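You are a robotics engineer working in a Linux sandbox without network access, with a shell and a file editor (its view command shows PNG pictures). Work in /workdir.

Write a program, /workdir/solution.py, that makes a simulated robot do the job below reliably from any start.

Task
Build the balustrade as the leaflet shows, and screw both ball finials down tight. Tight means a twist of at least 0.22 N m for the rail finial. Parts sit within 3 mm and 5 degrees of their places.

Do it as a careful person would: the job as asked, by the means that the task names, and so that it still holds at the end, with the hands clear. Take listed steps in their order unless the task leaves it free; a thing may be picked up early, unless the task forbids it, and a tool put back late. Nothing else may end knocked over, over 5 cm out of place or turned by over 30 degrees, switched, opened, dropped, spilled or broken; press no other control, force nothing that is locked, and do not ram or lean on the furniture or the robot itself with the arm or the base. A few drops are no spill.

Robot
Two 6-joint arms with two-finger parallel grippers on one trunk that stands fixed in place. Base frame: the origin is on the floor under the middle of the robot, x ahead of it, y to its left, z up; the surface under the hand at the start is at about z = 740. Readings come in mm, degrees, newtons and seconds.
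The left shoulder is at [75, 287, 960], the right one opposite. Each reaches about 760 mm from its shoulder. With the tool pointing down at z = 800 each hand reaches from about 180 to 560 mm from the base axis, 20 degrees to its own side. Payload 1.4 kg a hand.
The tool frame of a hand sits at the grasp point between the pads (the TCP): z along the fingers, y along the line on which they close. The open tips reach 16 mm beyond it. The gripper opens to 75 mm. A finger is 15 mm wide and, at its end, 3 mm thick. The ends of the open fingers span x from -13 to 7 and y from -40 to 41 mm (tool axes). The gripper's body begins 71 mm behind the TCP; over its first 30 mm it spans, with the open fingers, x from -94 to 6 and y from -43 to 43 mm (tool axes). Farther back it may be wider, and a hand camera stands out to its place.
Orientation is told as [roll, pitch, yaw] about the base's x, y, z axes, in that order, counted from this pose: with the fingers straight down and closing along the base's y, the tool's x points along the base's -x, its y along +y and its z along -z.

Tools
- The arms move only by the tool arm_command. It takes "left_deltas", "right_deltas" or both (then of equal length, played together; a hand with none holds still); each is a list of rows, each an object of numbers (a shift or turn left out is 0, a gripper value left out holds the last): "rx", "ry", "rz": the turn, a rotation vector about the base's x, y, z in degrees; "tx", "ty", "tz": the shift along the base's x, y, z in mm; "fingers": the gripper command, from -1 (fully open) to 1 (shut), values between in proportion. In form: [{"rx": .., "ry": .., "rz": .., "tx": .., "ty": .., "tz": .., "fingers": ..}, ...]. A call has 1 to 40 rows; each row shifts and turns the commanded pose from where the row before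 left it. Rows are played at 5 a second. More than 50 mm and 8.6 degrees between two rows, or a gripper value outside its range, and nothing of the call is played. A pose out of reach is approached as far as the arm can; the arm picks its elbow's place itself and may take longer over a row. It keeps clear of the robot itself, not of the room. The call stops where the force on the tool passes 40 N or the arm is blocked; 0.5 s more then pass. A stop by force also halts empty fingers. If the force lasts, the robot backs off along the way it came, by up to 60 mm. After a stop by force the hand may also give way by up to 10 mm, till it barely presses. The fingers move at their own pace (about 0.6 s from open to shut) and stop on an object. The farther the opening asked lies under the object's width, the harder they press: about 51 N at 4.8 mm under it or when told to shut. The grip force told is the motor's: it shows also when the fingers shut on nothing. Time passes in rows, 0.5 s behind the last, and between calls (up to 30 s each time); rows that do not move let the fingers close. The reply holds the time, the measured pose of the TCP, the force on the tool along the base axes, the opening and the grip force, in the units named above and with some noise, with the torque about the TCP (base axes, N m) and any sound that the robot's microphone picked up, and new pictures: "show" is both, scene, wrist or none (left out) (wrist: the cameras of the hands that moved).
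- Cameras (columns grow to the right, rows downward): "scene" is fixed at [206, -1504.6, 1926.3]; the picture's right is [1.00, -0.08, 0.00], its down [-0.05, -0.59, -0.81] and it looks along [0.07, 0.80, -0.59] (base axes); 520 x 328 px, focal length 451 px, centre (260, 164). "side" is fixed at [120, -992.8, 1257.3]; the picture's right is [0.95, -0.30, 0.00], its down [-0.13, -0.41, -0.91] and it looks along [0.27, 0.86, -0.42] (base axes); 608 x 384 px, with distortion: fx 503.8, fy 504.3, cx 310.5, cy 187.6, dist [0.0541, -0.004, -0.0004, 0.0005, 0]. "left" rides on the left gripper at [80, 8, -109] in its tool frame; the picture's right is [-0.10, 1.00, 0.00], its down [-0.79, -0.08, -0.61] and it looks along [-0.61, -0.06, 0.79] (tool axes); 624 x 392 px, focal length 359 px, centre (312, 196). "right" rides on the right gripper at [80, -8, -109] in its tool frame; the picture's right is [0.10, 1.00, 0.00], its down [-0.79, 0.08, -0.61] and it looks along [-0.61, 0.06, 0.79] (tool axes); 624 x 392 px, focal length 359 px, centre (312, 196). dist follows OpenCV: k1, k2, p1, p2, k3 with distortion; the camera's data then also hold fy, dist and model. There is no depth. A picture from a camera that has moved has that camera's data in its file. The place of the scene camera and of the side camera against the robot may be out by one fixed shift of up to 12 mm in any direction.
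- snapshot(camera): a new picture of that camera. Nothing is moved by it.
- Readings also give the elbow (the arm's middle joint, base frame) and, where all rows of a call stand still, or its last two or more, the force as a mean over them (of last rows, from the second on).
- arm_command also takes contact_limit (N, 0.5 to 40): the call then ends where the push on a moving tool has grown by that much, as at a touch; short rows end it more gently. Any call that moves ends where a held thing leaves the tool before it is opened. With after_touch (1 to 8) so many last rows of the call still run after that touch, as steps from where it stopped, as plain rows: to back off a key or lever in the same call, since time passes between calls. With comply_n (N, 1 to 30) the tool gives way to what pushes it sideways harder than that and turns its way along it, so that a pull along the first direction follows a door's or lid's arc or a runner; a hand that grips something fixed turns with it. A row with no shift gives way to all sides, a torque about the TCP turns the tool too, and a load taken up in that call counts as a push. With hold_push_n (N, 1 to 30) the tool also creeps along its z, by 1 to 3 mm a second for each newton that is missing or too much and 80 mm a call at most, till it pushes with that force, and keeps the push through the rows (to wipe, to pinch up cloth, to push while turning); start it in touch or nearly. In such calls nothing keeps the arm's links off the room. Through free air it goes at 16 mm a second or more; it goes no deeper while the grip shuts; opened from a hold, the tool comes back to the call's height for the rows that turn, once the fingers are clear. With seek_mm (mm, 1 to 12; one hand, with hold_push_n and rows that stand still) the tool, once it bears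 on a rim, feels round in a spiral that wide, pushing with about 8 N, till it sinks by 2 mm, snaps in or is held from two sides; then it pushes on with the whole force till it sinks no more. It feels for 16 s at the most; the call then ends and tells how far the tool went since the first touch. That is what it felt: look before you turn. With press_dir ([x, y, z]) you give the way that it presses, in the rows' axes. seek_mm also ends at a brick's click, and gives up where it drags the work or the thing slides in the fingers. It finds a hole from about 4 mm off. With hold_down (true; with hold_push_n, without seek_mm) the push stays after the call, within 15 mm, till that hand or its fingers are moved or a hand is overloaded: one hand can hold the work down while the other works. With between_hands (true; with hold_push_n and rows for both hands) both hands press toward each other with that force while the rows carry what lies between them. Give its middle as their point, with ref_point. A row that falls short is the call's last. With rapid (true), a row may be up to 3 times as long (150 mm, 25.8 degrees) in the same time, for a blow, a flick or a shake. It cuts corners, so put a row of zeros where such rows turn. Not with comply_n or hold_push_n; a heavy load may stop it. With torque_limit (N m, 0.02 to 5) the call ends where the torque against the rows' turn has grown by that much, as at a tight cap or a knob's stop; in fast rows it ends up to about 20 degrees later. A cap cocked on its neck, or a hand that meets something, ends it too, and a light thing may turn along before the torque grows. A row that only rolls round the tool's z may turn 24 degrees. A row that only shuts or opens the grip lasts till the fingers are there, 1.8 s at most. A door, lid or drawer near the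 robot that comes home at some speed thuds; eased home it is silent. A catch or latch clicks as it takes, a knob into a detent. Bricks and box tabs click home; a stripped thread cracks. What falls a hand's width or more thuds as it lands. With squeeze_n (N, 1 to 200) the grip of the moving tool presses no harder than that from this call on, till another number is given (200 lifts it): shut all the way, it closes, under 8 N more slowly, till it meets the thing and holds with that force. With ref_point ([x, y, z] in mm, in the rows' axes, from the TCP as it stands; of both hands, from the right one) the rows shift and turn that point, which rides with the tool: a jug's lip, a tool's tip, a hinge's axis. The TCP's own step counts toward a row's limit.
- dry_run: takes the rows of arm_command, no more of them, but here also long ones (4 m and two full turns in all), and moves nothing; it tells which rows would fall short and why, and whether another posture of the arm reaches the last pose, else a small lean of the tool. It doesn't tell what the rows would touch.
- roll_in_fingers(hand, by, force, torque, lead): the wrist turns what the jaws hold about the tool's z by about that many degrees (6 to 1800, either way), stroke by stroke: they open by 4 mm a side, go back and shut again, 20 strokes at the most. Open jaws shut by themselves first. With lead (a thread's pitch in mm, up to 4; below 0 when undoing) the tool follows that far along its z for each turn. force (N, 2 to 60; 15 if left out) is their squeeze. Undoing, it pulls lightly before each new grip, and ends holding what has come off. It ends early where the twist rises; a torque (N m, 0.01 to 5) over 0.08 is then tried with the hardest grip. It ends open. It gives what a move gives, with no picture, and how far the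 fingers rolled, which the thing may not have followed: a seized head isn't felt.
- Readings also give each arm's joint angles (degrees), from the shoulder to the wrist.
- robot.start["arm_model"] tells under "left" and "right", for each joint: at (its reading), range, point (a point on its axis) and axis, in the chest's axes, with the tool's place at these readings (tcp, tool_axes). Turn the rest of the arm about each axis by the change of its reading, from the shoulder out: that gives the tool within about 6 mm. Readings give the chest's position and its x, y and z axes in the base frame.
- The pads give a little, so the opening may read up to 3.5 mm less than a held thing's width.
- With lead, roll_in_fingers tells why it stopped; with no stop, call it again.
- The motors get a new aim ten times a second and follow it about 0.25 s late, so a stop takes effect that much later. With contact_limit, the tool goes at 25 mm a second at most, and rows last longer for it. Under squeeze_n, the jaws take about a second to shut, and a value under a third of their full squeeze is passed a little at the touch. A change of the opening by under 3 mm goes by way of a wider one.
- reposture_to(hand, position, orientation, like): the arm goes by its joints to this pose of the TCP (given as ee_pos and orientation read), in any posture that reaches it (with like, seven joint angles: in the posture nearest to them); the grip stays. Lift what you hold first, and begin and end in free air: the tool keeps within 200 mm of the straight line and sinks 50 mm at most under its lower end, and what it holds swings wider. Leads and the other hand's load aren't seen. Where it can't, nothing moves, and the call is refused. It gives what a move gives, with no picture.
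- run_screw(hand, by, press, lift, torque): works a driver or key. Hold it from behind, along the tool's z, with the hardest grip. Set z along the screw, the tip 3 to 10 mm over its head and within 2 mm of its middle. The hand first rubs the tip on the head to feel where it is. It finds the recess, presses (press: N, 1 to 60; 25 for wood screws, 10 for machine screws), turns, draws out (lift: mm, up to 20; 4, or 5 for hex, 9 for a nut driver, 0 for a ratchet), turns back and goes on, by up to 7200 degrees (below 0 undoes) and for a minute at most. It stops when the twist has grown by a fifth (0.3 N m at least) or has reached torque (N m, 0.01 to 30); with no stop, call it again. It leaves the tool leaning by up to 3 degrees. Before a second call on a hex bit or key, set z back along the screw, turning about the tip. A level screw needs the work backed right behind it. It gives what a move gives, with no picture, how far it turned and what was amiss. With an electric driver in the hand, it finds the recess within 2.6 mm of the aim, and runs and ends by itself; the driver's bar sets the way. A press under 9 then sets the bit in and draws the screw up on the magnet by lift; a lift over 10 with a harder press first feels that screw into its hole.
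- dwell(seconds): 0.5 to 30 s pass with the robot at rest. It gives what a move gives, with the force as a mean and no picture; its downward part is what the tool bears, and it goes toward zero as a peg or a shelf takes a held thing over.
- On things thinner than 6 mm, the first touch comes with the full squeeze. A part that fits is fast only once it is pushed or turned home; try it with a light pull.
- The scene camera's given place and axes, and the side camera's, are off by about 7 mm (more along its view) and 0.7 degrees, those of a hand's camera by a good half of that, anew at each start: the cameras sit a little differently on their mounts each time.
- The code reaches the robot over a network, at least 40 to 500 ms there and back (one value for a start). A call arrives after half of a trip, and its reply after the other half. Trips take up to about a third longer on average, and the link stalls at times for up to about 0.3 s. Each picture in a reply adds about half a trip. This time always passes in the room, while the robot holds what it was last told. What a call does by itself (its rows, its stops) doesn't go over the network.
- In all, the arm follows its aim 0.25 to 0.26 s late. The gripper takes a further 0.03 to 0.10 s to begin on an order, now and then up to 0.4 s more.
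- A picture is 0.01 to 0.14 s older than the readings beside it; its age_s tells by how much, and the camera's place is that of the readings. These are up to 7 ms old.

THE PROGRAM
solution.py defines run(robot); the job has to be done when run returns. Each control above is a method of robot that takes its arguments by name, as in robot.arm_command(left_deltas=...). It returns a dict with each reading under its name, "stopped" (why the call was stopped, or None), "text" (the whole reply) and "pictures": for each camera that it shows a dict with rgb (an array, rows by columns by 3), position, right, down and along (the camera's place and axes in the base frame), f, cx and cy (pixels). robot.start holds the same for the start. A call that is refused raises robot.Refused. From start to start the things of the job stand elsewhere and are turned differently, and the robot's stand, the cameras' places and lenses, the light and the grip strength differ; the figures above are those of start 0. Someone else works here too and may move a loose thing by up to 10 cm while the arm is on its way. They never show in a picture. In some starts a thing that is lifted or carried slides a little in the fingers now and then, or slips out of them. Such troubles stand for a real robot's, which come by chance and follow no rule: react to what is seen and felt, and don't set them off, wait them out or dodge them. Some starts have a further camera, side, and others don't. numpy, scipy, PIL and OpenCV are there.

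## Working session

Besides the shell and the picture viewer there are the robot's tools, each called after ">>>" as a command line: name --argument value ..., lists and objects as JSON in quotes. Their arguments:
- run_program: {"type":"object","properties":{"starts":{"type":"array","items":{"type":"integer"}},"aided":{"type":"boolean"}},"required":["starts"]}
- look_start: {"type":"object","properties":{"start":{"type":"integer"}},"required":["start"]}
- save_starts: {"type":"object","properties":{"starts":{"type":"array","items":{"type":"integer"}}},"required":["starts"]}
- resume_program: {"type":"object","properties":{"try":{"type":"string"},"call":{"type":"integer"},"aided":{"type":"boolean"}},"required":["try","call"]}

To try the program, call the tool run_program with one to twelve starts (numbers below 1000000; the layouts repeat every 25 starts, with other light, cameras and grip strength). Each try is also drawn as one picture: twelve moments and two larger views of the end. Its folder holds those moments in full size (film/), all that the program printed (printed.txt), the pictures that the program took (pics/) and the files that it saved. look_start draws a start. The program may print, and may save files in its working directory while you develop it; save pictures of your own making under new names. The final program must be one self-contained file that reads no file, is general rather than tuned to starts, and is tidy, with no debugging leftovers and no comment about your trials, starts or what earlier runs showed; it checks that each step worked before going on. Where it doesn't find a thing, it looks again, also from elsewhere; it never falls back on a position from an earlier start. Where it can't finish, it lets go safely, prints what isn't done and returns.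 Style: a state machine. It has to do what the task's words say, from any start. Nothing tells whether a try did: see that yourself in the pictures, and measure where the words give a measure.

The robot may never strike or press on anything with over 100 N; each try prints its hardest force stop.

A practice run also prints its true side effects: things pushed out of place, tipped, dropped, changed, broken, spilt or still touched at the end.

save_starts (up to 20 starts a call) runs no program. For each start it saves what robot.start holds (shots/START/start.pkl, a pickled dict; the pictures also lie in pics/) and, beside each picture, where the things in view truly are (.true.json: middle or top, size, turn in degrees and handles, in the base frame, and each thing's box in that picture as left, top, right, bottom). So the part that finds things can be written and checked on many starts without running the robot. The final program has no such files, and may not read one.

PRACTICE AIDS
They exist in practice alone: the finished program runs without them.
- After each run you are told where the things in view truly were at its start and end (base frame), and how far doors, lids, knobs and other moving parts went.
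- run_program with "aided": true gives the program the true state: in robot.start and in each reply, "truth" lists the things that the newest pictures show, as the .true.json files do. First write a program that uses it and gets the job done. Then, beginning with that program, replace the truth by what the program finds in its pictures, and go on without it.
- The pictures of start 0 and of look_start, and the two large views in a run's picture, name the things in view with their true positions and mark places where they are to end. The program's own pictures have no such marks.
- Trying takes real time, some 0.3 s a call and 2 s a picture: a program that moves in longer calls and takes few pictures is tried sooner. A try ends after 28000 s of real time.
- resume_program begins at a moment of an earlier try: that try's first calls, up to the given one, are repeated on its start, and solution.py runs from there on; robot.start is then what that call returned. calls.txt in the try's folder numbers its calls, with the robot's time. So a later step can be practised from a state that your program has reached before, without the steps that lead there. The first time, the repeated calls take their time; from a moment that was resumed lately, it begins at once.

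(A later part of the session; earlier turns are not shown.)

```bash
cd /workdir; cat > t1.py <<'E'
import json,glob,pickle
for s in range(40):
    d={}
    import os
    cams=[c for c in ['scene','right','left','side'] if os.path.exists(f'shots/{s}/pics/000_{c}.true.json')]
    allt={}
    for c in cams:
        for t in json.load(open(f'shots/{s}/pics/000_{c}.true.json'))['things']:
            allt[(t['name'],tuple(t['centre']))]=t
    st=pickle.load(open(f'shots/{s}/start.pkl','rb'))
    print('start',s,cams,len(allt),st['left_ee_pos'],st['right_ee_pos'],st['chest position'])
    if s<6:
      for t in allt.values(): print('   ',t['name'],t['centre'],t['size'],t['yaw'],t['tilt'],t['foot_top_z'])
    else:
      from collections import Counter
      print('   ',dict(Counter(t['name'] for t in allt.values())))
E
python3 t1.py
```

```text
start 0 ['scene', 'right', 'left', 'side'] 16 [252.9, 103.9, 1011.0] [301.1, -141.8, 983.0] [0.1, -0.0, 960.1]
    balustrade base [389.0, -48.0, 844.0] [316.0, 130.0, 209.0] 93.0 0 [740.0, 949.0]
    post foot cover [319.0, 243.0, 764.0] [50.0, 50.0, 18.0] 120.0 0 [755.0, 773.0]
    post foot cover [211.0, 284.0, 764.0] [50.0, 50.0, 18.0] 46.0 0 [755.0, 773.0]
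    plain baluster [454.0, 360.0, 837.0] [12.0, 12.0, 164.0] -85.0 0 [755.0, 919.0]
    plain baluster [459.0, 300.0, 837.0] [12.0, 12.0, 164.0] -85.0 0 [755.0, 919.0]
    plain baluster [464.0, 241.0, 837.0] [12.0, 12.0, 164.0] -85.0 0 [755.0, 919.0]
    baluster sleeve [558.0, 90.0, 763.0] [23.0, 23.0, 46.0] -71.0 0 [740.0, 786.0]
    baluster cup [313.0, 430.0, 755.0] [38.0, 38.0, 30.0] -69.0 0 [740.0, 770.0]
    baluster sleeve [184.0, -18.0, 763.0] [23.0, 23.0, 46.0] -103.0 0 [740.0, 786.0]
    baluster bead [522.0, -15.0, 756.0] [39.0, 39.0, 33.0] -40.0 0 [740.0, 773.0]
    baluster bead [493.0, -277.0, 771.0] [39.0, 39.0, 33.0] 75.0 0 [755.0, 788.0]
    slim urn [482.0, -354.0, 786.0] [46.0, 46.0, 62.0] 59.0 0 [755.0, 817.0]
    top rail [258.0, -14.0, 771.0] [304.0, 36.0, 18.0] -84.0 0 [762.0, 780.0]
    finial collar [240.0, -275.0, 761.0] [35.0, 35.0, 12.0] -90.0 0 [755.0, 767.0]
    finial collar [240.0, -345.0, 761.0] [35.0, 35.0, 12.0] -90.0 0 [755.0, 767.0]
    rail finial [367.0, -490.0, 763.0] [36.0, 35.0, 46.0] -150.0 0 [740.0, 786.0]
start 1 ['scene', 'right', 'left', 'side'] 16 [275.8, 445.2, 980.9] [298.9, -144.7, 982.0] [-0.1, -0.1, 960.0]
    balustrade base [467.0, -37.0, 844.0] [316.0, 130.0, 209.0] -89.0 0 [740.0, 949.0]
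    post foot cover [275.0, 304.0, 764.0] [50.0, 50.0, 18.0] -20.0 0 [755.0, 773.0]
    post foot cover [497.0, 197.0, 749.0] [50.0, 50.0, 18.0] 14.0 0 [740.0, 758.0]
    plain baluster [440.0, 343.0, 837.0] [12.0, 12.0, 164.0] -94.0 0 [755.0, 919.0]
    plain baluster [436.0, 283.0, 837.0] [12.0, 12.0, 164.0] -94.0 0 [755.0, 919.0]
    plain baluster [432.0, 223.0, 837.0] [12.0, 12.0, 164.0] -94.0 0 [755.0, 919.0]
    baluster sleeve [378.0, 175.0, 778.0] [23.0, 23.0, 46.0] 1.0 0 [755.0, 801.0]
    baluster cup [372.0, 420.0, 762.0] [38.0, 38.0, 30.0] 48.0 30 [736.0, 789.0]
    baluster sleeve [216.0, 114.0, 763.0] [23.0, 23.0, 46.0] -1.0 0 [740.0, 786.0]
    baluster bead [448.0, -305.0, 771.0] [39.0, 39.0, 33.0] -16.0 0 [755.0, 788.0]
    baluster bead [380.0, -504.0, 756.0] [39.0, 39.0, 33.0] -44.0 0 [740.0, 773.0]
    slim urn [489.0, -407.0, 786.0] [46.0, 46.0, 62.0] -147.0 0 [755.0, 817.0]
    top rail [260.0, -40.0, 771.0] [304.0, 36.0, 18.0] -90.0 0 [762.0, 780.0]
    finial collar [240.0, -275.0, 761.0] [35.0, 35.0, 12.0] -90.0 0 [755.0, 767.0]
    finial collar [343.0, -104.0, 746.0] [35.0, 35.0, 12.0] -174.0 0 [740.0, 752.0]
    rail finial [339.0, -316.0, 778.0] [36.0, 35.0, 46.0] 73.0 0 [755.0, 801.0]
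start 2 ['scene', 'right', 'left', 'side'] 16 [263.2, 466.2, 978.9] [294.4, -153.6, 982.8] [0.1, -0.1, 960.0]
    balustrade base [515.0, -37.0, 844.0] [316.0, 130.0, 209.0] -91.0 0 [740.0, 949.0]
    post foot cover [586.0, 258.0, 749.0] [50.0, 50.0, 18.0] -110.0 0 [740.0, 758.0]
    post foot cover [386.0, 70.0, 749.0] [50.0, 50.0, 18.0] -48.0 0 [740.0, 758.0]
    plain baluster [498.0, 355.0, 837.0] [12.0, 12.0, 164.0] -88.0 0 [755.0, 919.0]
    plain baluster [500.0, 295.0, 837.0] [12.0, 12.0, 164.0] -88.0 0 [755.0, 919.0]
    plain baluster [501.0, 235.0, 837.0] [12.0, 12.0, 164.0] -88.0 0 [755.0, 919.0]
    baluster sleeve [578.0, 327.0, 763.0] [23.0, 23.0, 46.0] 3.0 0 [740.0, 786.0]
    baluster cup [410.0, 273.0, 770.0] [38.0, 38.0, 30.0] -93.0 0 [755.0, 785.0]
    baluster sleeve [315.0, 194.0, 778.0] [23.0, 23.0, 46.0] 123.0 0 [755.0, 801.0]
    baluster bead [378.0, -191.0, 756.0] [39.0, 39.0, 33.0] 163.0 0 [740.0, 773.0]
    baluster bead [578.0, -364.0, 756.0] [39.0, 39.0, 33.0] -78.0 0 [740.0, 773.0]
    slim urn [371.0, -274.0, 786.0] [46.0, 46.0, 62.0] 13.0 0 [755.0, 817.0]
    top rail [303.0, -28.0, 771.0] [304.0, 36.0, 18.0] -89.0 0 [762.0, 780.0]
    finial collar [369.0, -50.0, 746.0] [35.0, 35.0, 12.0] -81.0 0 [740.0, 752.0]
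    finial collar [381.0, -134.0, 746.0] [35.0, 35.0, 12.0] -89.0 0 [740.0, 752.0]
    rail finial [301.0, -364.0, 778.0] [36.0, 35.0, 46.0] 162.0 0 [755.0, 801.0]
start 3 ['scene', 'right', 'left', 'side'] 16 [267.2, 454.3, 1005.7] [251.9, -98.9, 1009.5] [-0.2, -0.1, 960.1]
    balustrade base [450.0, 10.0, 844.0] [316.0, 130.0, 209.0] -90.0 0 [740.0, 949.0]
    post foot cover [268.0, 270.0, 764.0] [50.0, 50.0, 18.0] -66.0 0 [755.0, 773.0]
    post foot cover [253.0, 496.0, 749.0] [50.0, 50.0, 18.0] 52.0 0 [740.0, 758.0]
    plain baluster [430.0, 404.0, 837.0] [12.0, 12.0, 164.0] -90.0 0 [755.0, 919.0]
    plain baluster [430.0, 344.0, 837.0] [12.0, 12.0, 164.0] -90.0 0 [755.0, 919.0]
    plain baluster [430.0, 284.0, 837.0] [12.0, 12.0, 164.0] -90.0 0 [755.0, 919.0]
    baluster sleeve [551.0, 262.0, 763.0] [23.0, 23.0, 46.0] -18.0 0 [740.0, 786.0]
    baluster cup [347.0, -1.0, 755.0] [38.0, 38.0, 30.0] -25.0 0 [740.0, 770.0]
    baluster sleeve [333.0, 171.0, 763.0] [23.0, 23.0, 46.0] -128.0 0 [740.0, 786.0]
    baluster bead [200.0, -363.0, 771.0] [39.0, 39.0, 33.0] 126.0 0 [755.0, 788.0]
    baluster bead [291.0, -325.0, 771.0] [39.0, 39.0, 33.0] 71.0 0 [755.0, 788.0]
    slim urn [557.0, 7.0, 771.0] [46.0, 46.0, 62.0] -77.0 0 [740.0, 802.0]
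    top rail [253.0, 9.0, 771.0] [304.0, 36.0, 18.0] -87.0 0 [762.0, 780.0]
    finial collar [226.0, -220.0, 761.0] [35.0, 35.0, 12.0] -91.0 0 [755.0, 767.0]
    finial collar [263.0, -445.0, 746.0] [35.0, 35.0, 12.0] -15.0 0 [740.0, 752.0]
    rail finial [373.0, -431.0, 763.0] [36.0, 35.0, 46.0] -32.0 0 [740.0, 786.0]
start 4 ['scene', 'right', 'left', 'side'] 16 [251.1, 479.6, 1011.4] [253.2, -100.6, 1004.8] [-0.0, 0.0, 960.0]
    balustrade base [558.0, 55.0, 844.0] [316.0, 130.0, 209.0] 13.0 0 [740.0, 949.0]
    post foot cover [324.0, 437.0, 764.0] [50.0, 50.0, 18.0] -100.0 0 [755.0, 773.0]
    post foot cover [310.0, 285.0, 764.0] [50.0, 50.0, 18.0] 99.0 0 [755.0, 773.0]
    plain baluster [519.0, 406.0, 837.0] [12.0, 12.0, 164.0] -91.0 0 [755.0, 919.0]
    plain baluster [517.0, 346.0, 837.0] [12.0, 12.0, 164.0] -91.0 0 [755.0, 919.0]
    plain baluster [516.0, 286.0, 837.0] [12.0, 12.0, 164.0] -91.0 0 [755.0, 919.0]
    baluster sleeve [596.0, 429.0, 763.0] [23.0, 23.0, 46.0] -174.0 0 [740.0, 786.0]
    baluster cup [441.0, 308.0, 770.0] [38.0, 38.0, 30.0] -147.0 0 [755.0, 785.0]
    baluster sleeve [556.0, 501.0, 763.0] [23.0, 23.0, 46.0] 173.0 0 [740.0, 786.0]
    baluster bead [278.0, -431.0, 756.0] [39.0, 39.0, 33.0] 102.0 180 [740.0, 773.0]
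    baluster bead [394.0, -391.0, 756.0] [39.0, 39.0, 33.0] -12.0 0 [740.0, 773.0]
    slim urn [434.0, -92.0, 771.0] [46.0, 46.0, 62.0] -133.0 0 [740.0, 802.0]
    top rail [326.0, 50.0, 771.0] [304.0, 36.0, 18.0] -83.0 0 [762.0, 780.0]
    finial collar [288.0, -185.0, 761.0] [35.0, 35.0, 12.0] -90.0 0 [755.0, 767.0]
    finial collar [288.0, -255.0, 761.0] [35.0, 35.0, 12.0] -90.0 0 [755.0, 767.0]
    rail finial [510.0, -362.0, 778.0] [36.0, 35.0, 46.0] -46.0 0 [755.0, 801.0]
start 5 ['scene', 'right', 'left', 'side'] 16 [303.3, 385.2, 979.2] [318.6, -297.4, 982.0] [0.1, -0.0, 959.9]
    balustrade base [512.0, -145.0, 844.0] [316.0, 130.0, 209.0] -93.0 0 [740.0, 949.0]
    post foot cover [383.0, 156.0, 764.0] [50.0, 50.0, 18.0] -19.0 0 [755.0, 773.0]
    post foot cover [315.0, 317.0, 749.0] [50.0, 50.0, 18.0] 70.0 0 [740.0, 758.0]
    plain baluster [508.0, 213.0, 837.0] [12.0, 12.0, 164.0] -93.0 0 [755.0, 919.0]
    plain baluster [505.0, 153.0, 837.0] [12.0, 12.0, 164.0] -93.0 0 [755.0, 919.0]
    plain baluster [503.0, 93.0, 837.0] [12.0, 12.0, 164.0] -93.0 0 [755.0, 919.0]
    baluster sleeve [258.0, -18.0, 763.0] [23.0, 23.0, 46.0] 169.0 0 [740.0, 786.0]
    baluster cup [407.0, 307.0, 758.0] [38.0, 38.0, 30.0] 178.0 100 [733.0, 782.0]
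    baluster sleeve [503.0, 47.0, 778.0] [23.0, 23.0, 46.0] -172.0 0 [755.0, 801.0]
    baluster bead [468.0, -344.0, 771.0] [39.0, 39.0, 33.0] 172.0 0 [755.0, 788.0]
    baluster bead [375.0, -597.0, 756.0] [39.0, 39.0, 33.0] -57.0 0 [740.0, 773.0]
    slim urn [443.0, -640.0, 771.0] [46.0, 46.0, 62.0] -127.0 180 [740.0, 802.0]
    top rail [319.0, -148.0, 771.0] [304.0, 36.0, 18.0] -92.0 0 [762.0, 780.0]
    finial collar [290.0, -375.0, 761.0] [35.0, 35.0, 12.0] -90.0 0 [755.0, 767.0]
    finial collar [394.0, -265.0, 746.0] [35.0, 35.0, 12.0] 176.0 0 [740.0, 752.0]
    rail finial [542.0, -524.0, 778.0] [36.0, 35.0, 46.0] 37.0 0 [755.0, 801.0]
start 6 ['scene', 'right', 'left', 'side'] 16 [250.6, 104.3, 1030.7] [264.8, -456.6, 980.1] [-0.0, -0.1, 960.0]
    {'balustrade base': 1, 'post foot cover': 2, 'plain baluster': 3, 'baluster sleeve': 2, 'baluster cup': 1, 'baluster bead': 2, 'slim urn': 1, 'top rail': 1, 'finial collar': 2, 'rail finial': 1}
start 7 ['scene', 'right', 'left', 'side'] 16 [247.7, 477.4, 980.1] [259.6, -78.5, 983.5] [-0.1, 0.1, 960.0]
    {'balustrade base': 1, 'post foot cover': 2, 'plain baluster': 3, 'baluster sleeve': 2, 'baluster cup': 1, 'baluster bead': 2, 'slim urn': 1, 'top rail': 1, 'finial collar': 2, 'rail finial': 1}
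start 8 ['scene', 'right', 'left', 'side'] 16 [260.9, 468.8, 980.3] [296.9, -148.2, 1024.6] [-0.2, -0.0, 960.0]
    {'balustrade base': 1, 'post foot cover': 2, 'plain baluster': 3, 'baluster sleeve': 2, 'baluster cup': 1, 'baluster bead': 2, 'slim urn': 1, 'top rail': 1, 'finial collar': 2, 'rail finial': 1}
start 9 ['scene', 'right', 'left', 'side'] 16 [282.4, 426.2, 980.5] [325.0, -223.2, 1005.0] [-0.0, -0.1, 959.9]
    {'balustrade base': 1, 'post foot cover': 2, 'plain baluster': 3, 'baluster sleeve': 2, 'baluster cup': 1, 'baluster bead': 2, 'slim urn': 1, 'top rail': 1, 'finial collar': 2, 'rail finial': 1}
start 10 ['scene', 'right', 'left', 'side'] 16 [278.7, 438.0, 1007.1] [298.2, -145.4, 1013.5] [0.0, -0.0, 960.1]
    {'balustrade base': 1, 'post foot cover': 2, 'plain baluster': 3, 'baluster sleeve': 2, 'baluster cup': 1, 'baluster bead': 2, 'slim urn': 1, 'top rail': 1, 'finial collar': 2, 'rail finial': 1}
start 11 ['scene', 'right', 'left', 'side'] 16 [268.2, 456.1, 1022.7] [306.5, -144.5, 988.2] [-0.0, -0.1, 960.0]
    {'balustrade base': 1, 'post foot cover': 2, 'plain baluster': 3, 'baluster sleeve': 2, 'baluster cup': 1, 'baluster bead': 2, 'slim urn': 1, 'top rail': 1, 'finial collar': 2, 'rail finial': 1}
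start 12 ['scene', 'right', 'left', 'side'] 16 [258.6, 83.8, 984.2] [341.4, -270.8, 983.0] [0.3, -0.3, 960.1]
    {'balustrade base': 1, 'post foot cover': 2, 'plain baluster': 3, 'baluster sleeve': 2, 'baluster cup': 1, 'baluster bead': 2, 'slim urn': 1, 'top rail': 1, 'finial collar': 2, 'rail finial': 1}
start 13 ['scene', 'right', 'left', 'side'] 16 [280.3, 441.0, 979.9] [284.5, -172.1, 1029.1] [-0.0, -0.1, 960.2]
    {'balustrade base': 1, 'post foot cover': 2, 'plain baluster': 3, 'baluster sleeve': 2, 'baluster cup': 1, 'baluster bead': 2, 'slim urn': 1, 'top rail': 1, 'finial collar': 2, 'rail finial': 1}
start 14 ['scene', 'right', 'left', 'side'] 16 [155.3, 534.2, 980.9] [316.5, -348.0, 979.5] [0.1, 0.2, 959.8]
    {'balustrade base': 1, 'post foot cover': 2, 'plain baluster': 3, 'baluster sleeve': 2, 'baluster cup': 1, 'baluster bead': 2, 'slim urn': 1, 'top rail': 1, 'finial collar': 2, 'rail finial': 1}
start 15 ['scene', 'right', 'left', 'side'] 16 [296.4, 403.7, 979.2] [331.7, -215.5, 982.5] [0.2, -0.1, 960.0]
    {'balustrade base': 1, 'post foot cover': 2, 'plain baluster': 3, 'baluster sleeve': 2, 'baluster cup': 1, 'baluster bead': 2, 'slim urn': 1, 'top rail': 1, 'finial collar': 2, 'rail finial': 1}
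start 16 ['scene', 'right', 'left', 'side'] 16 [273.1, 444.9, 1002.5] [242.8, -471.0, 1029.2] [0.0, 0.0, 960.0]
    {'balustrade base': 1, 'post foot cover': 2, 'plain baluster': 3, 'baluster sleeve': 2, 'baluster cup': 1, 'baluster bead': 2, 'slim urn': 1, 'top rail': 1, 'finial collar': 2, 'rail finial': 1}
start 17 ['scene', 'right', 'left', 'side'] 16 [275.6, 446.0, 1013.7] [306.1, -126.2, 982.4] [-0.1, -0.1, 960.0]
    {'balustrade base': 1, 'post foot cover': 2, 'plain baluster': 3, 'baluster sleeve': 2, 'baluster cup': 1, 'baluster bead': 2, 'slim urn': 1, 'top rail': 1, 'finial collar': 2, 'rail finial': 1}
start 18 ['scene', 'right', 'left', 'side'] 16 [280.3, 184.3, 1017.9] [312.2, -119.1, 983.5] [0.0, 0.0, 960.0]
    {'balustrade base': 1, 'post foot cover': 2, 'plain baluster': 3, 'baluster sleeve': 2, 'baluster cup': 1, 'baluster bead': 2, 'slim urn': 1, 'top rail': 1, 'finial collar': 2, 'rail finial': 1}
start 19 ['scene', 'right', 'left', 'side'] 16 [157.5, 532.9, 979.9] [316.3, -347.6, 977.6] [-0.1, -0.0, 960.0]
    {'balustrade base': 1, 'post foot cover': 1, 'plain baluster': 3, 'baluster sleeve': 2, 'baluster cup': 1, 'baluster bead': 2, 'slim urn': 1, 'top rail': 1, 'finial collar': 2, 'rail finial': 2}
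start 20 ['scene', 'right', 'left', 'side'] 16 [241.6, 473.6, 1028.8] [258.8, -79.1, 1016.1] [-0.1, 0.1, 959.9]
    {'balustrade base': 1, 'post foot cover': 2, 'plain baluster': 3, 'baluster sleeve': 2, 'baluster cup': 1, 'baluster bead': 2, 'slim urn': 1, 'top rail': 1, 'finial collar': 2, 'rail finial': 1}
start 21 ['scene', 'right', 'left', 'side'] 16 [213.9, 508.8, 1024.3] [295.6, -402.7, 980.6] [0.0, 0.0, 960.1]
    {'balustrade base': 1, 'post foot cover': 2, 'plain baluster': 3, 'baluster sleeve': 2, 'baluster cup': 1, 'baluster bead': 2, 'slim urn': 1, 'top rail': 1, 'finial collar': 2, 'rail finial': 1}
start 22 ['scene', 'right', 'left', 'side'] 16 [261.7, 68.4, 1017.2] [287.0, -168.8, 1026.4] [0.0, -0.1, 959.9]
    {'balustrade base': 1, 'post foot cover': 2, 'plain baluster': 3, 'baluster sleeve': 2, 'baluster cup': 1, 'baluster bead': 2, 'slim urn': 1, 'top rail': 1, 'finial collar': 2, 'rail finial': 1}
start 23 ['scene', 'right', 'left', 'side'] 16 [272.0, 448.8, 982.1] [294.1, -157.4, 1015.2] [0.1, 0.3, 959.9]
    {'balustrade base': 1, 'post foot cover': 2, 'plain baluster': 3, 'baluster sleeve': 2, 'baluster cup': 1, 'baluster bead': 2, 'slim urn': 1, 'top rail': 1, 'finial collar': 2, 'rail finial': 1}
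start 24 ['scene', 'right', 'left', 'side'] 16 [306.6, 131.1, 983.8] [304.5, -132.7, 983.0] [-0.0, 0.2, 960.0]
    {'balustrade base': 1, 'post foot cover': 2, 'plain baluster': 3, 'baluster sleeve': 2, 'baluster cup': 1, 'baluster bead': 2, 'slim urn': 1, 'top rail': 1, 'finial collar': 2, 'rail finial': 1}
start 25 ['scene', 'right', 'left', 'side'] 16 [315.4, 109.9, 984.4] [296.0, -152.2, 983.1] [-0.1, 0.0, 960.1]
    {'balustrade base': 1, 'post foot cover': 2, 'plain baluster': 3, 'baluster sleeve': 2, 'baluster cup': 1, 'baluster bead': 2, 'slim urn': 1, 'top rail': 1, 'finial collar': 2, 'rail finial': 1}
start 26 ['scene', 'right', 'left', 'side'] 16 [304.2, 132.3, 982.6] [305.9, -128.5, 982.2] [0.1, 0.0, 960.2]
    {'balustrade base': 1, 'post foot cover': 2, 'plain baluster': 3, 'baluster sleeve': 2, 'baluster cup': 1, 'baluster bead': 2, 'slim urn': 1, 'top rail': 1, 'finial collar': 2, 'rail finial': 1}
start 27 ['scene', 'right', 'left', 'side'] 16 [262.4, 465.4, 979.2] [297.9, -145.8, 982.6] [0.1, -0.1, 960.2]
    {'balustrade base': 1, 'post foot cover': 2, 'plain baluster': 3, 'baluster sleeve': 2, 'baluster cup': 1, 'baluster bead': 2, 'slim urn': 1, 'top rail': 1, 'finial collar': 2, 'rail finial': 1}
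start 28 ['scene', 'right', 'left', 'side'] 16 [268.1, 454.2, 1022.0] [295.1, -155.6, 982.8] [-0.0, 0.2, 960.0]
    {'balustrade base': 1, 'post foot cover': 2, 'plain baluster': 3, 'baluster sleeve': 2, 'baluster cup': 1, 'baluster bead': 2, 'slim urn': 1, 'top rail': 1, 'finial collar': 2, 'rail finial': 1}
start 29 ['scene', 'right', 'left', 'side'] 16 [243.2, 472.3, 1029.4] [265.7, -67.8, 1005.9] [-0.0, -0.0, 960.0]
    {'balustrade base': 1, 'post foot cover': 2, 'plain baluster': 3, 'baluster sleeve': 2, 'baluster cup': 1, 'baluster bead': 2, 'slim urn': 1, 'top rail': 1, 'finial collar': 2, 'rail finial': 1}
start 30 ['scene', 'right', 'left', 'side'] 16 [303.1, 383.8, 978.9] [302.0, -302.9, 982.2] [0.0, -0.0, 959.9]
    {'balustrade base': 1, 'post foot cover': 2, 'plain baluster': 3, 'baluster sleeve': 2, 'baluster cup': 1, 'baluster bead': 2, 'slim urn': 1, 'top rail': 1, 'finial collar': 2, 'rail finial': 1}
start 31 ['scene', 'right', 'left', 'side'] 16 [258.2, 465.0, 980.9] [295.7, -152.2, 983.2] [0.0, 0.1, 959.9]
    {'balustrade base': 1, 'post foot cover': 2, 'plain baluster': 3, 'baluster sleeve': 2, 'baluster cup': 1, 'baluster bead': 2, 'slim urn': 1, 'top rail': 1, 'finial collar': 2, 'rail finial': 1}
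start 32 ['scene', 'right', 'left', 'side'] 16 [247.6, 477.5, 1005.6] [308.4, -123.9, 983.5] [0.0, -0.1, 960.1]
    {'balustrade base': 1, 'post foot cover': 2, 'plain baluster': 3, 'baluster sleeve': 2, 'baluster cup': 1, 'baluster bead': 2, 'slim urn': 1, 'top rail': 1, 'finial collar': 2, 'rail finial': 1}
start 33 ['scene', 'right', 'left', 'side'] 16 [259.6, 466.4, 1008.3] [307.6, -139.2, 987.8] [0.1, -0.1, 960.2]
    {'balustrade base': 1, 'post foot cover': 2, 'plain baluster': 3, 'baluster sleeve': 2, 'baluster cup': 1, 'baluster bead': 2, 'slim urn': 1, 'top rail': 1, 'finial collar': 2, 'rail finial': 1}
start 34 ['scene', 'right', 'left', 'side'] 16 [283.4, 427.1, 979.6] [297.2, -148.2, 983.0] [0.0, 0.1, 960.0]
    {'balustrade base': 1, 'post foot cover': 2, 'plain baluster': 3, 'baluster sleeve': 2, 'baluster cup': 1, 'baluster bead': 2, 'slim urn': 1, 'top rail': 1, 'finial collar': 2, 'rail finial': 1}
start 35 ['scene', 'right', 'left', 'side'] 16 [280.1, 439.0, 1008.4] [291.7, -160.4, 1019.0] [-0.1, 0.1, 960.1]
    {'balustrade base': 1, 'post foot cover': 2, 'plain baluster': 3, 'baluster sleeve': 2, 'baluster cup': 1, 'baluster bead': 2, 'slim urn': 1, 'top rail': 1, 'finial collar': 2, 'rail finial': 1}
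start 36 ['scene', 'right', 'left', 'side'] 16 [306.7, 127.2, 983.6] [298.9, -145.2, 982.9] [0.0, -0.0, 959.9]
    {'balustrade base': 1, 'post foot cover': 2, 'plain baluster': 3, 'baluster sleeve': 2, 'baluster cup': 1, 'baluster bead': 2, 'slim urn': 1, 'top rail': 1, 'finial collar': 2, 'rail finial': 1}
start 37 ['scene', 'right', 'left', 'side'] 16 [284.8, 425.1, 980.6] [296.6, -154.1, 983.0] [0.2, -0.1, 960.0]
    {'balustrade base': 1, 'post foot cover': 2, 'plain baluster': 3, 'baluster sleeve': 2, 'baluster cup': 1, 'baluster bead': 2, 'slim urn': 1, 'top rail': 1, 'finial collar': 2, 'rail finial': 1}
start 38 ['scene', 'right', 'left', 'side'] 16 [280.3, 439.1, 988.2] [334.3, -208.2, 982.6] [0.1, 0.2, 959.9]
    {'balustrade base': 1, 'post foot cover': 2, 'plain baluster': 3, 'baluster sleeve': 2, 'baluster cup': 1, 'baluster bead': 2, 'slim urn': 1, 'top rail': 1, 'finial collar': 2, 'rail finial': 1}
start 39 ['scene', 'right', 'left', 'side'] 16 [315.6, 411.5, 983.7] [316.3, -347.9, 979.6] [0.1, 0.1, 960.2]
    {'balustrade base': 1, 'post foot cover': 2, 'plain baluster': 3, 'baluster sleeve': 2, 'baluster cup': 1, 'baluster bead': 2, 'slim urn': 1, 'top rail': 1, 'finial collar': 2, 'rail finial': 1}
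```

```bash
cd /workdir; mkdir -p v; cat > t2.py <<'E'
import pickle,cv2,numpy as np,sys
for s in map(int,sys.argv[1:]):
    st=pickle.load(open(f'shots/{s}/start.pkl','rb'))
    P=st['pictures']
    im=P['side']['rgb']
    cv2.imwrite(f'v/side{s}.png',cv2.resize(im[:,:,::-1],None,fx=2.6,fy=2.6,interpolation=cv2.INTER_CUBIC))
    im=P['scene']['rgb']
    cv2.imwrite(f'v/scene{s}.png',cv2.resize(im[:,:,::-1],None,fx=3,fy=3,interpolation=cv2.INTER_CUBIC))
E
python3 t2.py 0 1 2 3 4 5
```

```text
(no output)
```

View /workdir/v/side0.png

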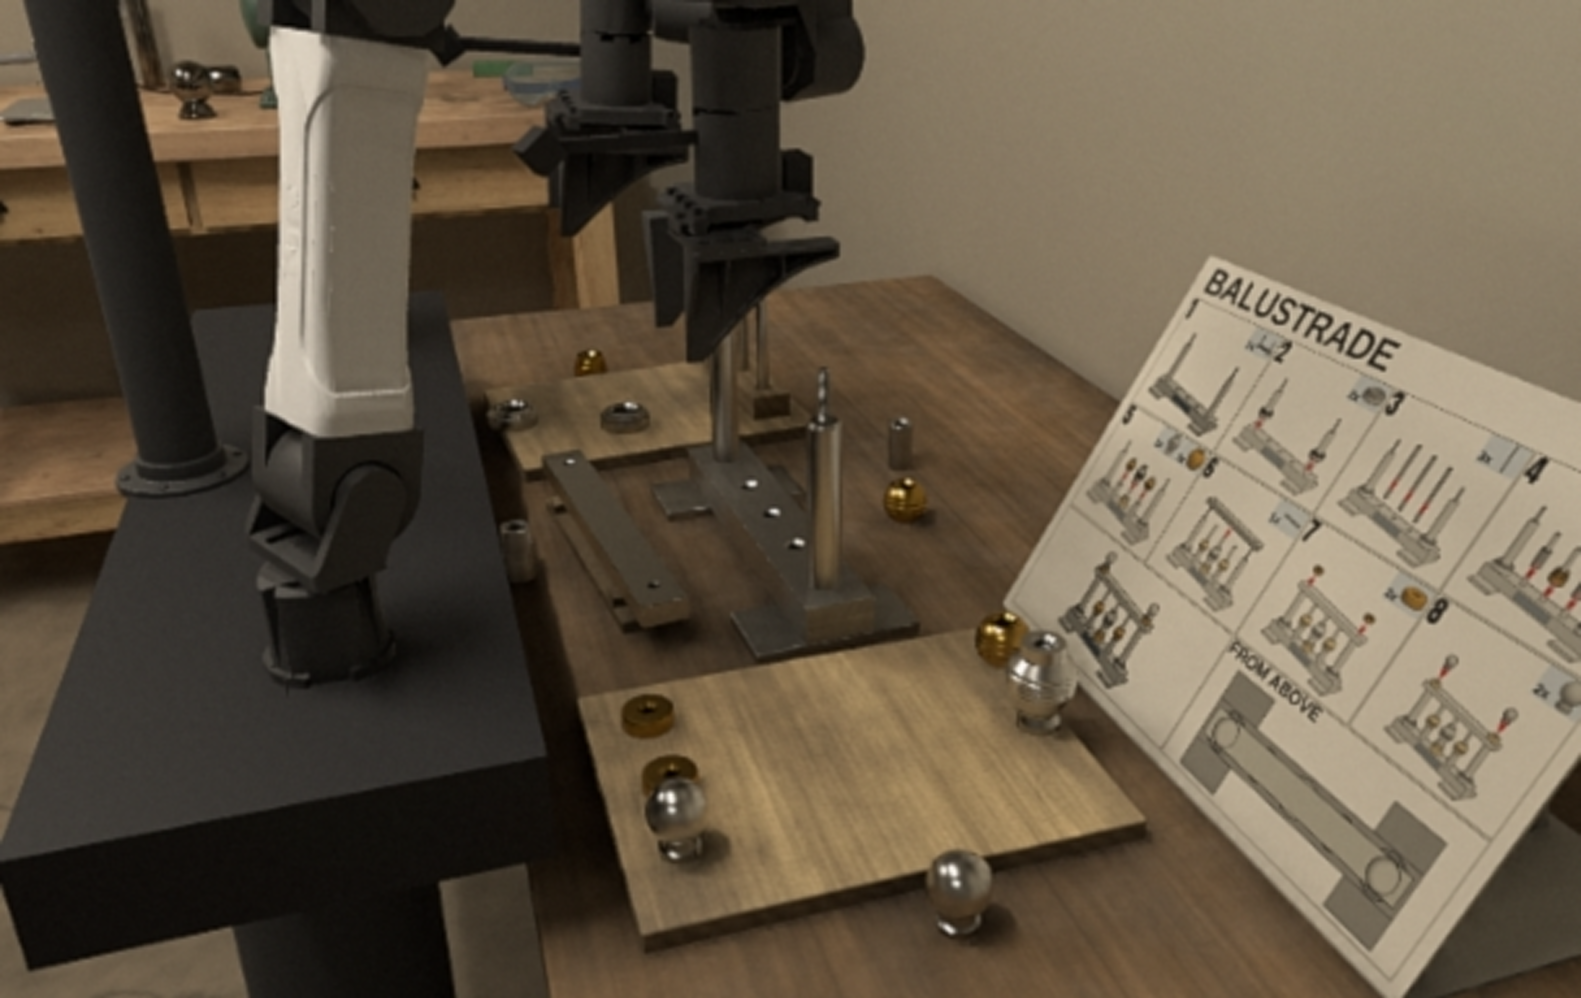

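View /workdir/v/scene0.png

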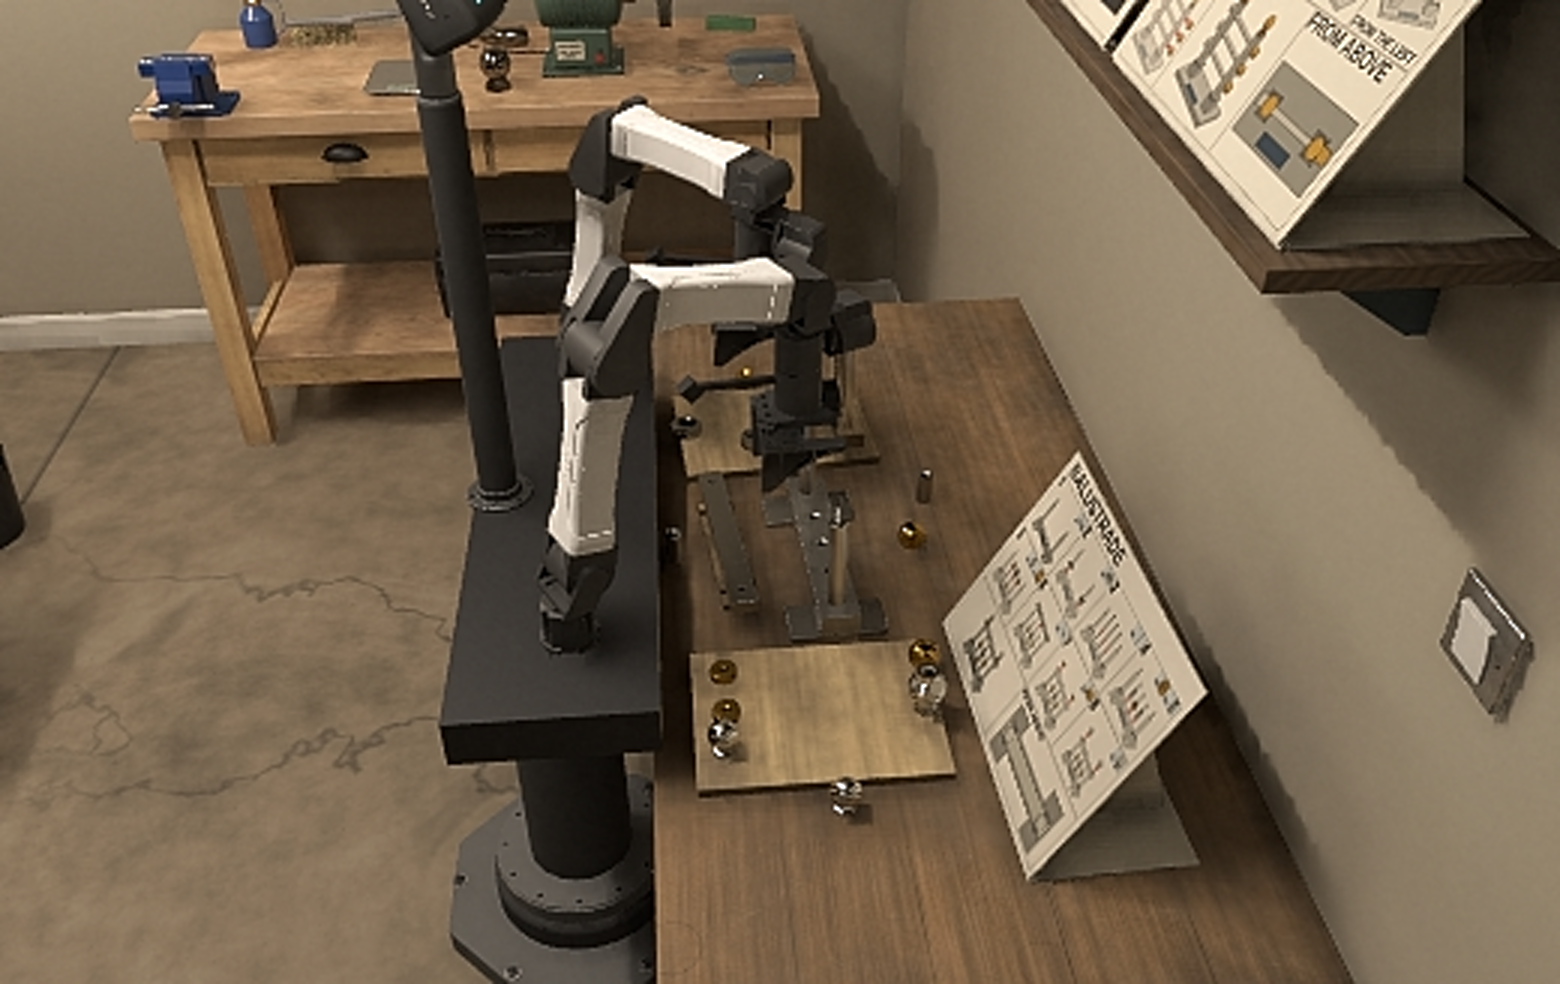

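```bash
cd /workdir; cat > t3.py <<'E'
import pickle,cv2,numpy as np,sys
for k in range(0,30,6):
  ims=[]
  for s in range(k,k+6):
    st=pickle.load(open(f'shots/{s}/start.pkl','rb'))
    P=st['pictures']
    im=cv2.resize(P['side']['rgb'][:,:,::-1],(790,500),interpolation=cv2.INTER_CUBIC).copy()
    cv2.putText(im,str(s),(5,25),0,1,(0,255,0),2)
    ims.append(im)
  cv2.imwrite(f'v/sides{k}.png',np.vstack([np.hstack(ims[i:i+2]) for i in (0,2,4)]))
E
python3 t3.py; python3 -c "
import pickle
for s in range(40):
    st=pickle.load(open(f'shots/{s}/start.pkl','rb'))
    P=st['pictures']
    print(s,[(c,P[c]['rgb'].shape[:2],P[c]['f'],P[c]['position'].round().tolist() if c in('scene','side') else '', 'dist' in P[c]) for c in P])
"
```

```text
0 [('scene', (328, 520), 450.6, [206.0, -1505.0, 1926.0], False), ('right', (392, 624), 359.4, '', False), ('left', (392, 624), 359.4, '', False), ('side', (384, 608), 503.8, [120.0, -993.0, 1257.0], True)]
1 [('scene', (328, 520), 353.3, [16.0, -847.0, 1486.0], False), ('right', (392, 624), 359.4, '', False), ('left', (392, 624), 359.4, '', False), ('side', (384, 608), 518.2, [-255.0, -1664.0, 1360.0], True)]
2 [('scene', (328, 520), 382.3, [574.0, 694.0, 1600.0], False), ('right', (392, 624), 359.4, '', False), ('left', (392, 624), 359.4, '', False), ('side', (384, 608), 518.2, [-22.0, -958.0, 1122.0], True)]
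3 [('scene', (328, 520), 392.0, [628.0, -1040.0, 1754.0], False), ('right', (392, 624), 359.4, '', False), ('left', (392, 624), 359.4, '', False), ('side', (384, 608), 458.9, [-3.0, 979.0, 1168.0], True)]
4 [('scene', (328, 520), 302.4, [323.0, -793.0, 1557.0], False), ('right', (392, 624), 359.4, '', False), ('left', (392, 624), 359.4, '', False), ('side', (384, 608), 518.2, [95.0, -1632.0, 1518.0], True)]
5 [('scene', (328, 520), 384.9, [656.0, 623.0, 1563.0], False), ('right', (392, 624), 359.4, '', False), ('left', (392, 624), 359.4, '', False), ('side', (384, 608), 518.2, [-112.0, -1429.0, 1174.0], True)]
6 [('scene', (328, 520), 280.3, [580.0, -715.0, 1605.0], False), ('right', (392, 624), 359.4, '', False), ('left', (392, 624), 359.4, '', False), ('side', (384, 608), 438.3, [-5.0, 849.0, 1333.0], True)]
7 [('scene', (328, 520), 339.4, [604.0, 751.0, 1645.0], False), ('right', (392, 624), 359.4, '', False), ('left', (392, 624), 359.4, '', False), ('side', (384, 608), 517.0, [223.0, -958.0, 1085.0], True)]
8 [('scene', (328, 520), 282.6, [331.0, 654.0, 1666.0], False), ('right', (392, 624), 359.4, '', False), ('left', (392, 624), 359.4, '', False), ('side', (384, 608), 435.6, [376.0, 976.0, 1112.0], True)]
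9 [('scene', (328, 520), 450.6, [659.0, -1538.0, 1917.0], False), ('right', (392, 624), 359.4, '', False), ('left', (392, 624), 359.4, '', False), ('side', (384, 608), 469.2, [53.0, -1024.0, 1202.0], True)]
10 [('scene', (328, 520), 354.0, [218.0, -963.0, 1466.0], False), ('right', (392, 624), 359.4, '', False), ('left', (392, 624), 359.4, '', False), ('side', (384, 608), 518.2, [-42.0, -1735.0, 1470.0], True)]
11 [('scene', (328, 520), 450.6, [-303.0, 534.0, 1415.0], False), ('right', (392, 624), 359.4, '', False), ('left', (392, 624), 359.4, '', False), ('side', (384, 608), 439.8, [205.0, -999.0, 1284.0], True)]
12 [('scene', (328, 520), 450.6, [99.0, 1040.0, 1574.0], False), ('right', (392, 624), 359.4, '', False), ('left', (392, 624), 359.4, '', False), ('side', (384, 608), 468.8, [678.0, 768.0, 1257.0], True)]
13 [('scene', (328, 520), 450.6, [656.0, 1364.0, 1923.0], False), ('right', (392, 624), 359.4, '', False), ('left', (392, 624), 359.4, '', False), ('side', (384, 608), 486.6, [137.0, -1006.0, 1118.0], True)]
14 [('scene', (328, 520), 408.6, [657.0, -597.0, 1530.0], False), ('right', (392, 624), 359.4, '', False), ('left', (392, 624), 359.4, '', False), ('side', (384, 608), 518.2, [1698.0, -791.0, 1521.0], True)]
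15 [('scene', (328, 520), 450.6, [-254.0, -1095.0, 2306.0], False), ('right', (392, 624), 359.4, '', False), ('left', (392, 624), 359.4, '', False), ('side', (384, 608), 406.0, [158.0, -1044.0, 1295.0], True)]
16 [('scene', (328, 520), 351.8, [680.0, 674.0, 1554.0], False), ('right', (392, 624), 359.4, '', False), ('left', (392, 624), 359.4, '', False), ('side', (384, 608), 453.2, [30.0, 814.0, 1109.0], True)]
17 [('scene', (328, 520), 398.3, [-180.0, -745.0, 2034.0], False), ('right', (392, 624), 359.4, '', False), ('left', (392, 624), 359.4, '', False), ('side', (384, 608), 434.8, [678.0, 826.0, 1130.0], True)]
18 [('scene', (328, 520), 450.6, [605.0, 1134.0, 1575.0], False), ('right', (392, 624), 359.4, '', False), ('left', (392, 624), 359.4, '', False), ('side', (384, 608), 463.7, [76.0, -965.0, 1169.0], True)]
19 [('scene', (328, 520), 445.1, [601.0, -613.0, 1479.0], False), ('right', (392, 624), 359.4, '', False), ('left', (392, 624), 359.4, '', False), ('side', (384, 608), 518.2, [1109.0, -1370.0, 1199.0], True)]
20 [('scene', (328, 520), 317.0, [268.0, -845.0, 1531.0], False), ('right', (392, 624), 359.4, '', False), ('left', (392, 624), 359.4, '', False), ('side', (384, 608), 518.2, [-209.0, -1253.0, 1150.0], True)]
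21 [('scene', (328, 520), 298.5, [483.0, 845.0, 1562.0], False), ('right', (392, 624), 359.4, '', False), ('left', (392, 624), 359.4, '', False), ('side', (384, 608), 518.2, [13.0, -1030.0, 1422.0], True)]
22 [('scene', (328, 520), 337.0, [702.0, -741.0, 1516.0], False), ('right', (392, 624), 359.4, '', False), ('left', (392, 624), 359.4, '', False), ('side', (384, 608), 518.2, [-30.0, -876.0, 1290.0], True)]
23 [('scene', (328, 520), 450.6, [562.0, 1069.0, 1690.0], False), ('right', (392, 624), 359.4, '', False), ('left', (392, 624), 359.4, '', False), ('side', (384, 608), 506.7, [68.0, -951.0, 1104.0], True)]
24 [('scene', (328, 520), 327.0, [274.0, -960.0, 1465.0], False), ('right', (392, 624), 359.4, '', False), ('left', (392, 624), 359.4, '', False), ('side', (384, 608), 518.2, [-103.0, -1764.0, 1254.0], True)]
25 [('scene', (328, 520), 450.6, [-494.0, 795.0, 1671.0], False), ('right', (392, 624), 359.4, '', False), ('left', (392, 624), 359.4, '', False), ('side', (384, 608), 518.2, [634.0, 885.0, 1142.0], True)]
26 [('scene', (328, 520), 450.6, [595.0, -1354.0, 2070.0], False), ('right', (392, 624), 359.4, '', False), ('left', (392, 624), 359.4, '', False), ('side', (384, 608), 513.5, [33.0, -944.0, 1320.0], True)]
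27 [('scene', (328, 520), 378.6, [648.0, 605.0, 1657.0], False), ('right', (392, 624), 359.4, '', False), ('left', (392, 624), 359.4, '', False), ('side', (384, 608), 498.5, [217.0, -1016.0, 1133.0], True)]
28 [('scene', (328, 520), 450.6, [-246.0, -680.0, 2009.0], False), ('right', (392, 624), 359.4, '', False), ('left', (392, 624), 359.4, '', False), ('side', (384, 608), 454.9, [14.0, -934.0, 1244.0], True)]
29 [('scene', (328, 520), 271.3, [572.0, -628.0, 1705.0], False), ('right', (392, 624), 359.4, '', False), ('left', (392, 624), 359.4, '', False), ('side', (384, 608), 454.4, [53.0, -905.0, 1229.0], True)]
30 [('scene', (328, 520), 320.3, [184.0, -772.0, 1743.0], False), ('right', (392, 624), 359.4, '', False), ('left', (392, 624), 359.4, '', False), ('side', (384, 608), 518.2, [-18.0, -1086.0, 1164.0], True)]
31 [('scene', (328, 520), 450.6, [-190.0, -970.0, 2319.0], False), ('right', (392, 624), 359.4, '', False), ('left', (392, 624), 359.4, '', False), ('side', (384, 608), 518.2, [-48.0, -1284.0, 1226.0], True)]
32 [('scene', (328, 520), 353.4, [439.0, 937.0, 1452.0], False), ('right', (392, 624), 359.4, '', False), ('left', (392, 624), 359.4, '', False), ('side', (384, 608), 500.6, [200.0, -950.0, 1120.0], True)]
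33 [('scene', (328, 520), 289.7, [230.0, -496.0, 1737.0], False), ('right', (392, 624), 359.4, '', False), ('left', (392, 624), 359.4, '', False), ('side', (384, 608), 518.2, [664.0, 1240.0, 1445.0], True)]
34 [('scene', (328, 520), 450.6, [627.0, -1452.0, 2040.0], False), ('right', (392, 624), 359.4, '', False), ('left', (392, 624), 359.4, '', False), ('side', (384, 608), 491.2, [46.0, -1031.0, 1167.0], True)]
35 [('scene', (328, 520), 353.2, [238.0, -985.0, 1434.0], False), ('right', (392, 624), 359.4, '', False), ('left', (392, 624), 359.4, '', False), ('side', (384, 608), 518.2, [-161.0, -1698.0, 1464.0], True)]
36 [('scene', (328, 520), 450.6, [494.0, -1370.0, 2115.0], False), ('right', (392, 624), 359.4, '', False), ('left', (392, 624), 359.4, '', False), ('side', (384, 608), 402.1, [416.0, -1000.0, 1324.0], True)]
37 [('scene', (328, 520), 321.8, [-73.0, -498.0, 1712.0], False), ('right', (392, 624), 359.4, '', False), ('left', (392, 624), 359.4, '', False), ('side', (384, 608), 436.3, [314.0, -1015.0, 1207.0], True)]
38 [('scene', (328, 520), 450.6, [-300.0, -1008.0, 2259.0], False), ('right', (392, 624), 359.4, '', False), ('left', (392, 624), 359.4, '', False), ('side', (384, 608), 518.2, [-107.0, -1237.0, 1395.0], True)]
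39 [('scene', (328, 520), 450.6, [355.0, -636.0, 2052.0], False), ('right', (392, 624), 359.4, '', False), ('left', (392, 624), 359.4, '', False), ('side', (384, 608), 427.1, [889.0, -672.0, 1086.0], True)]
```

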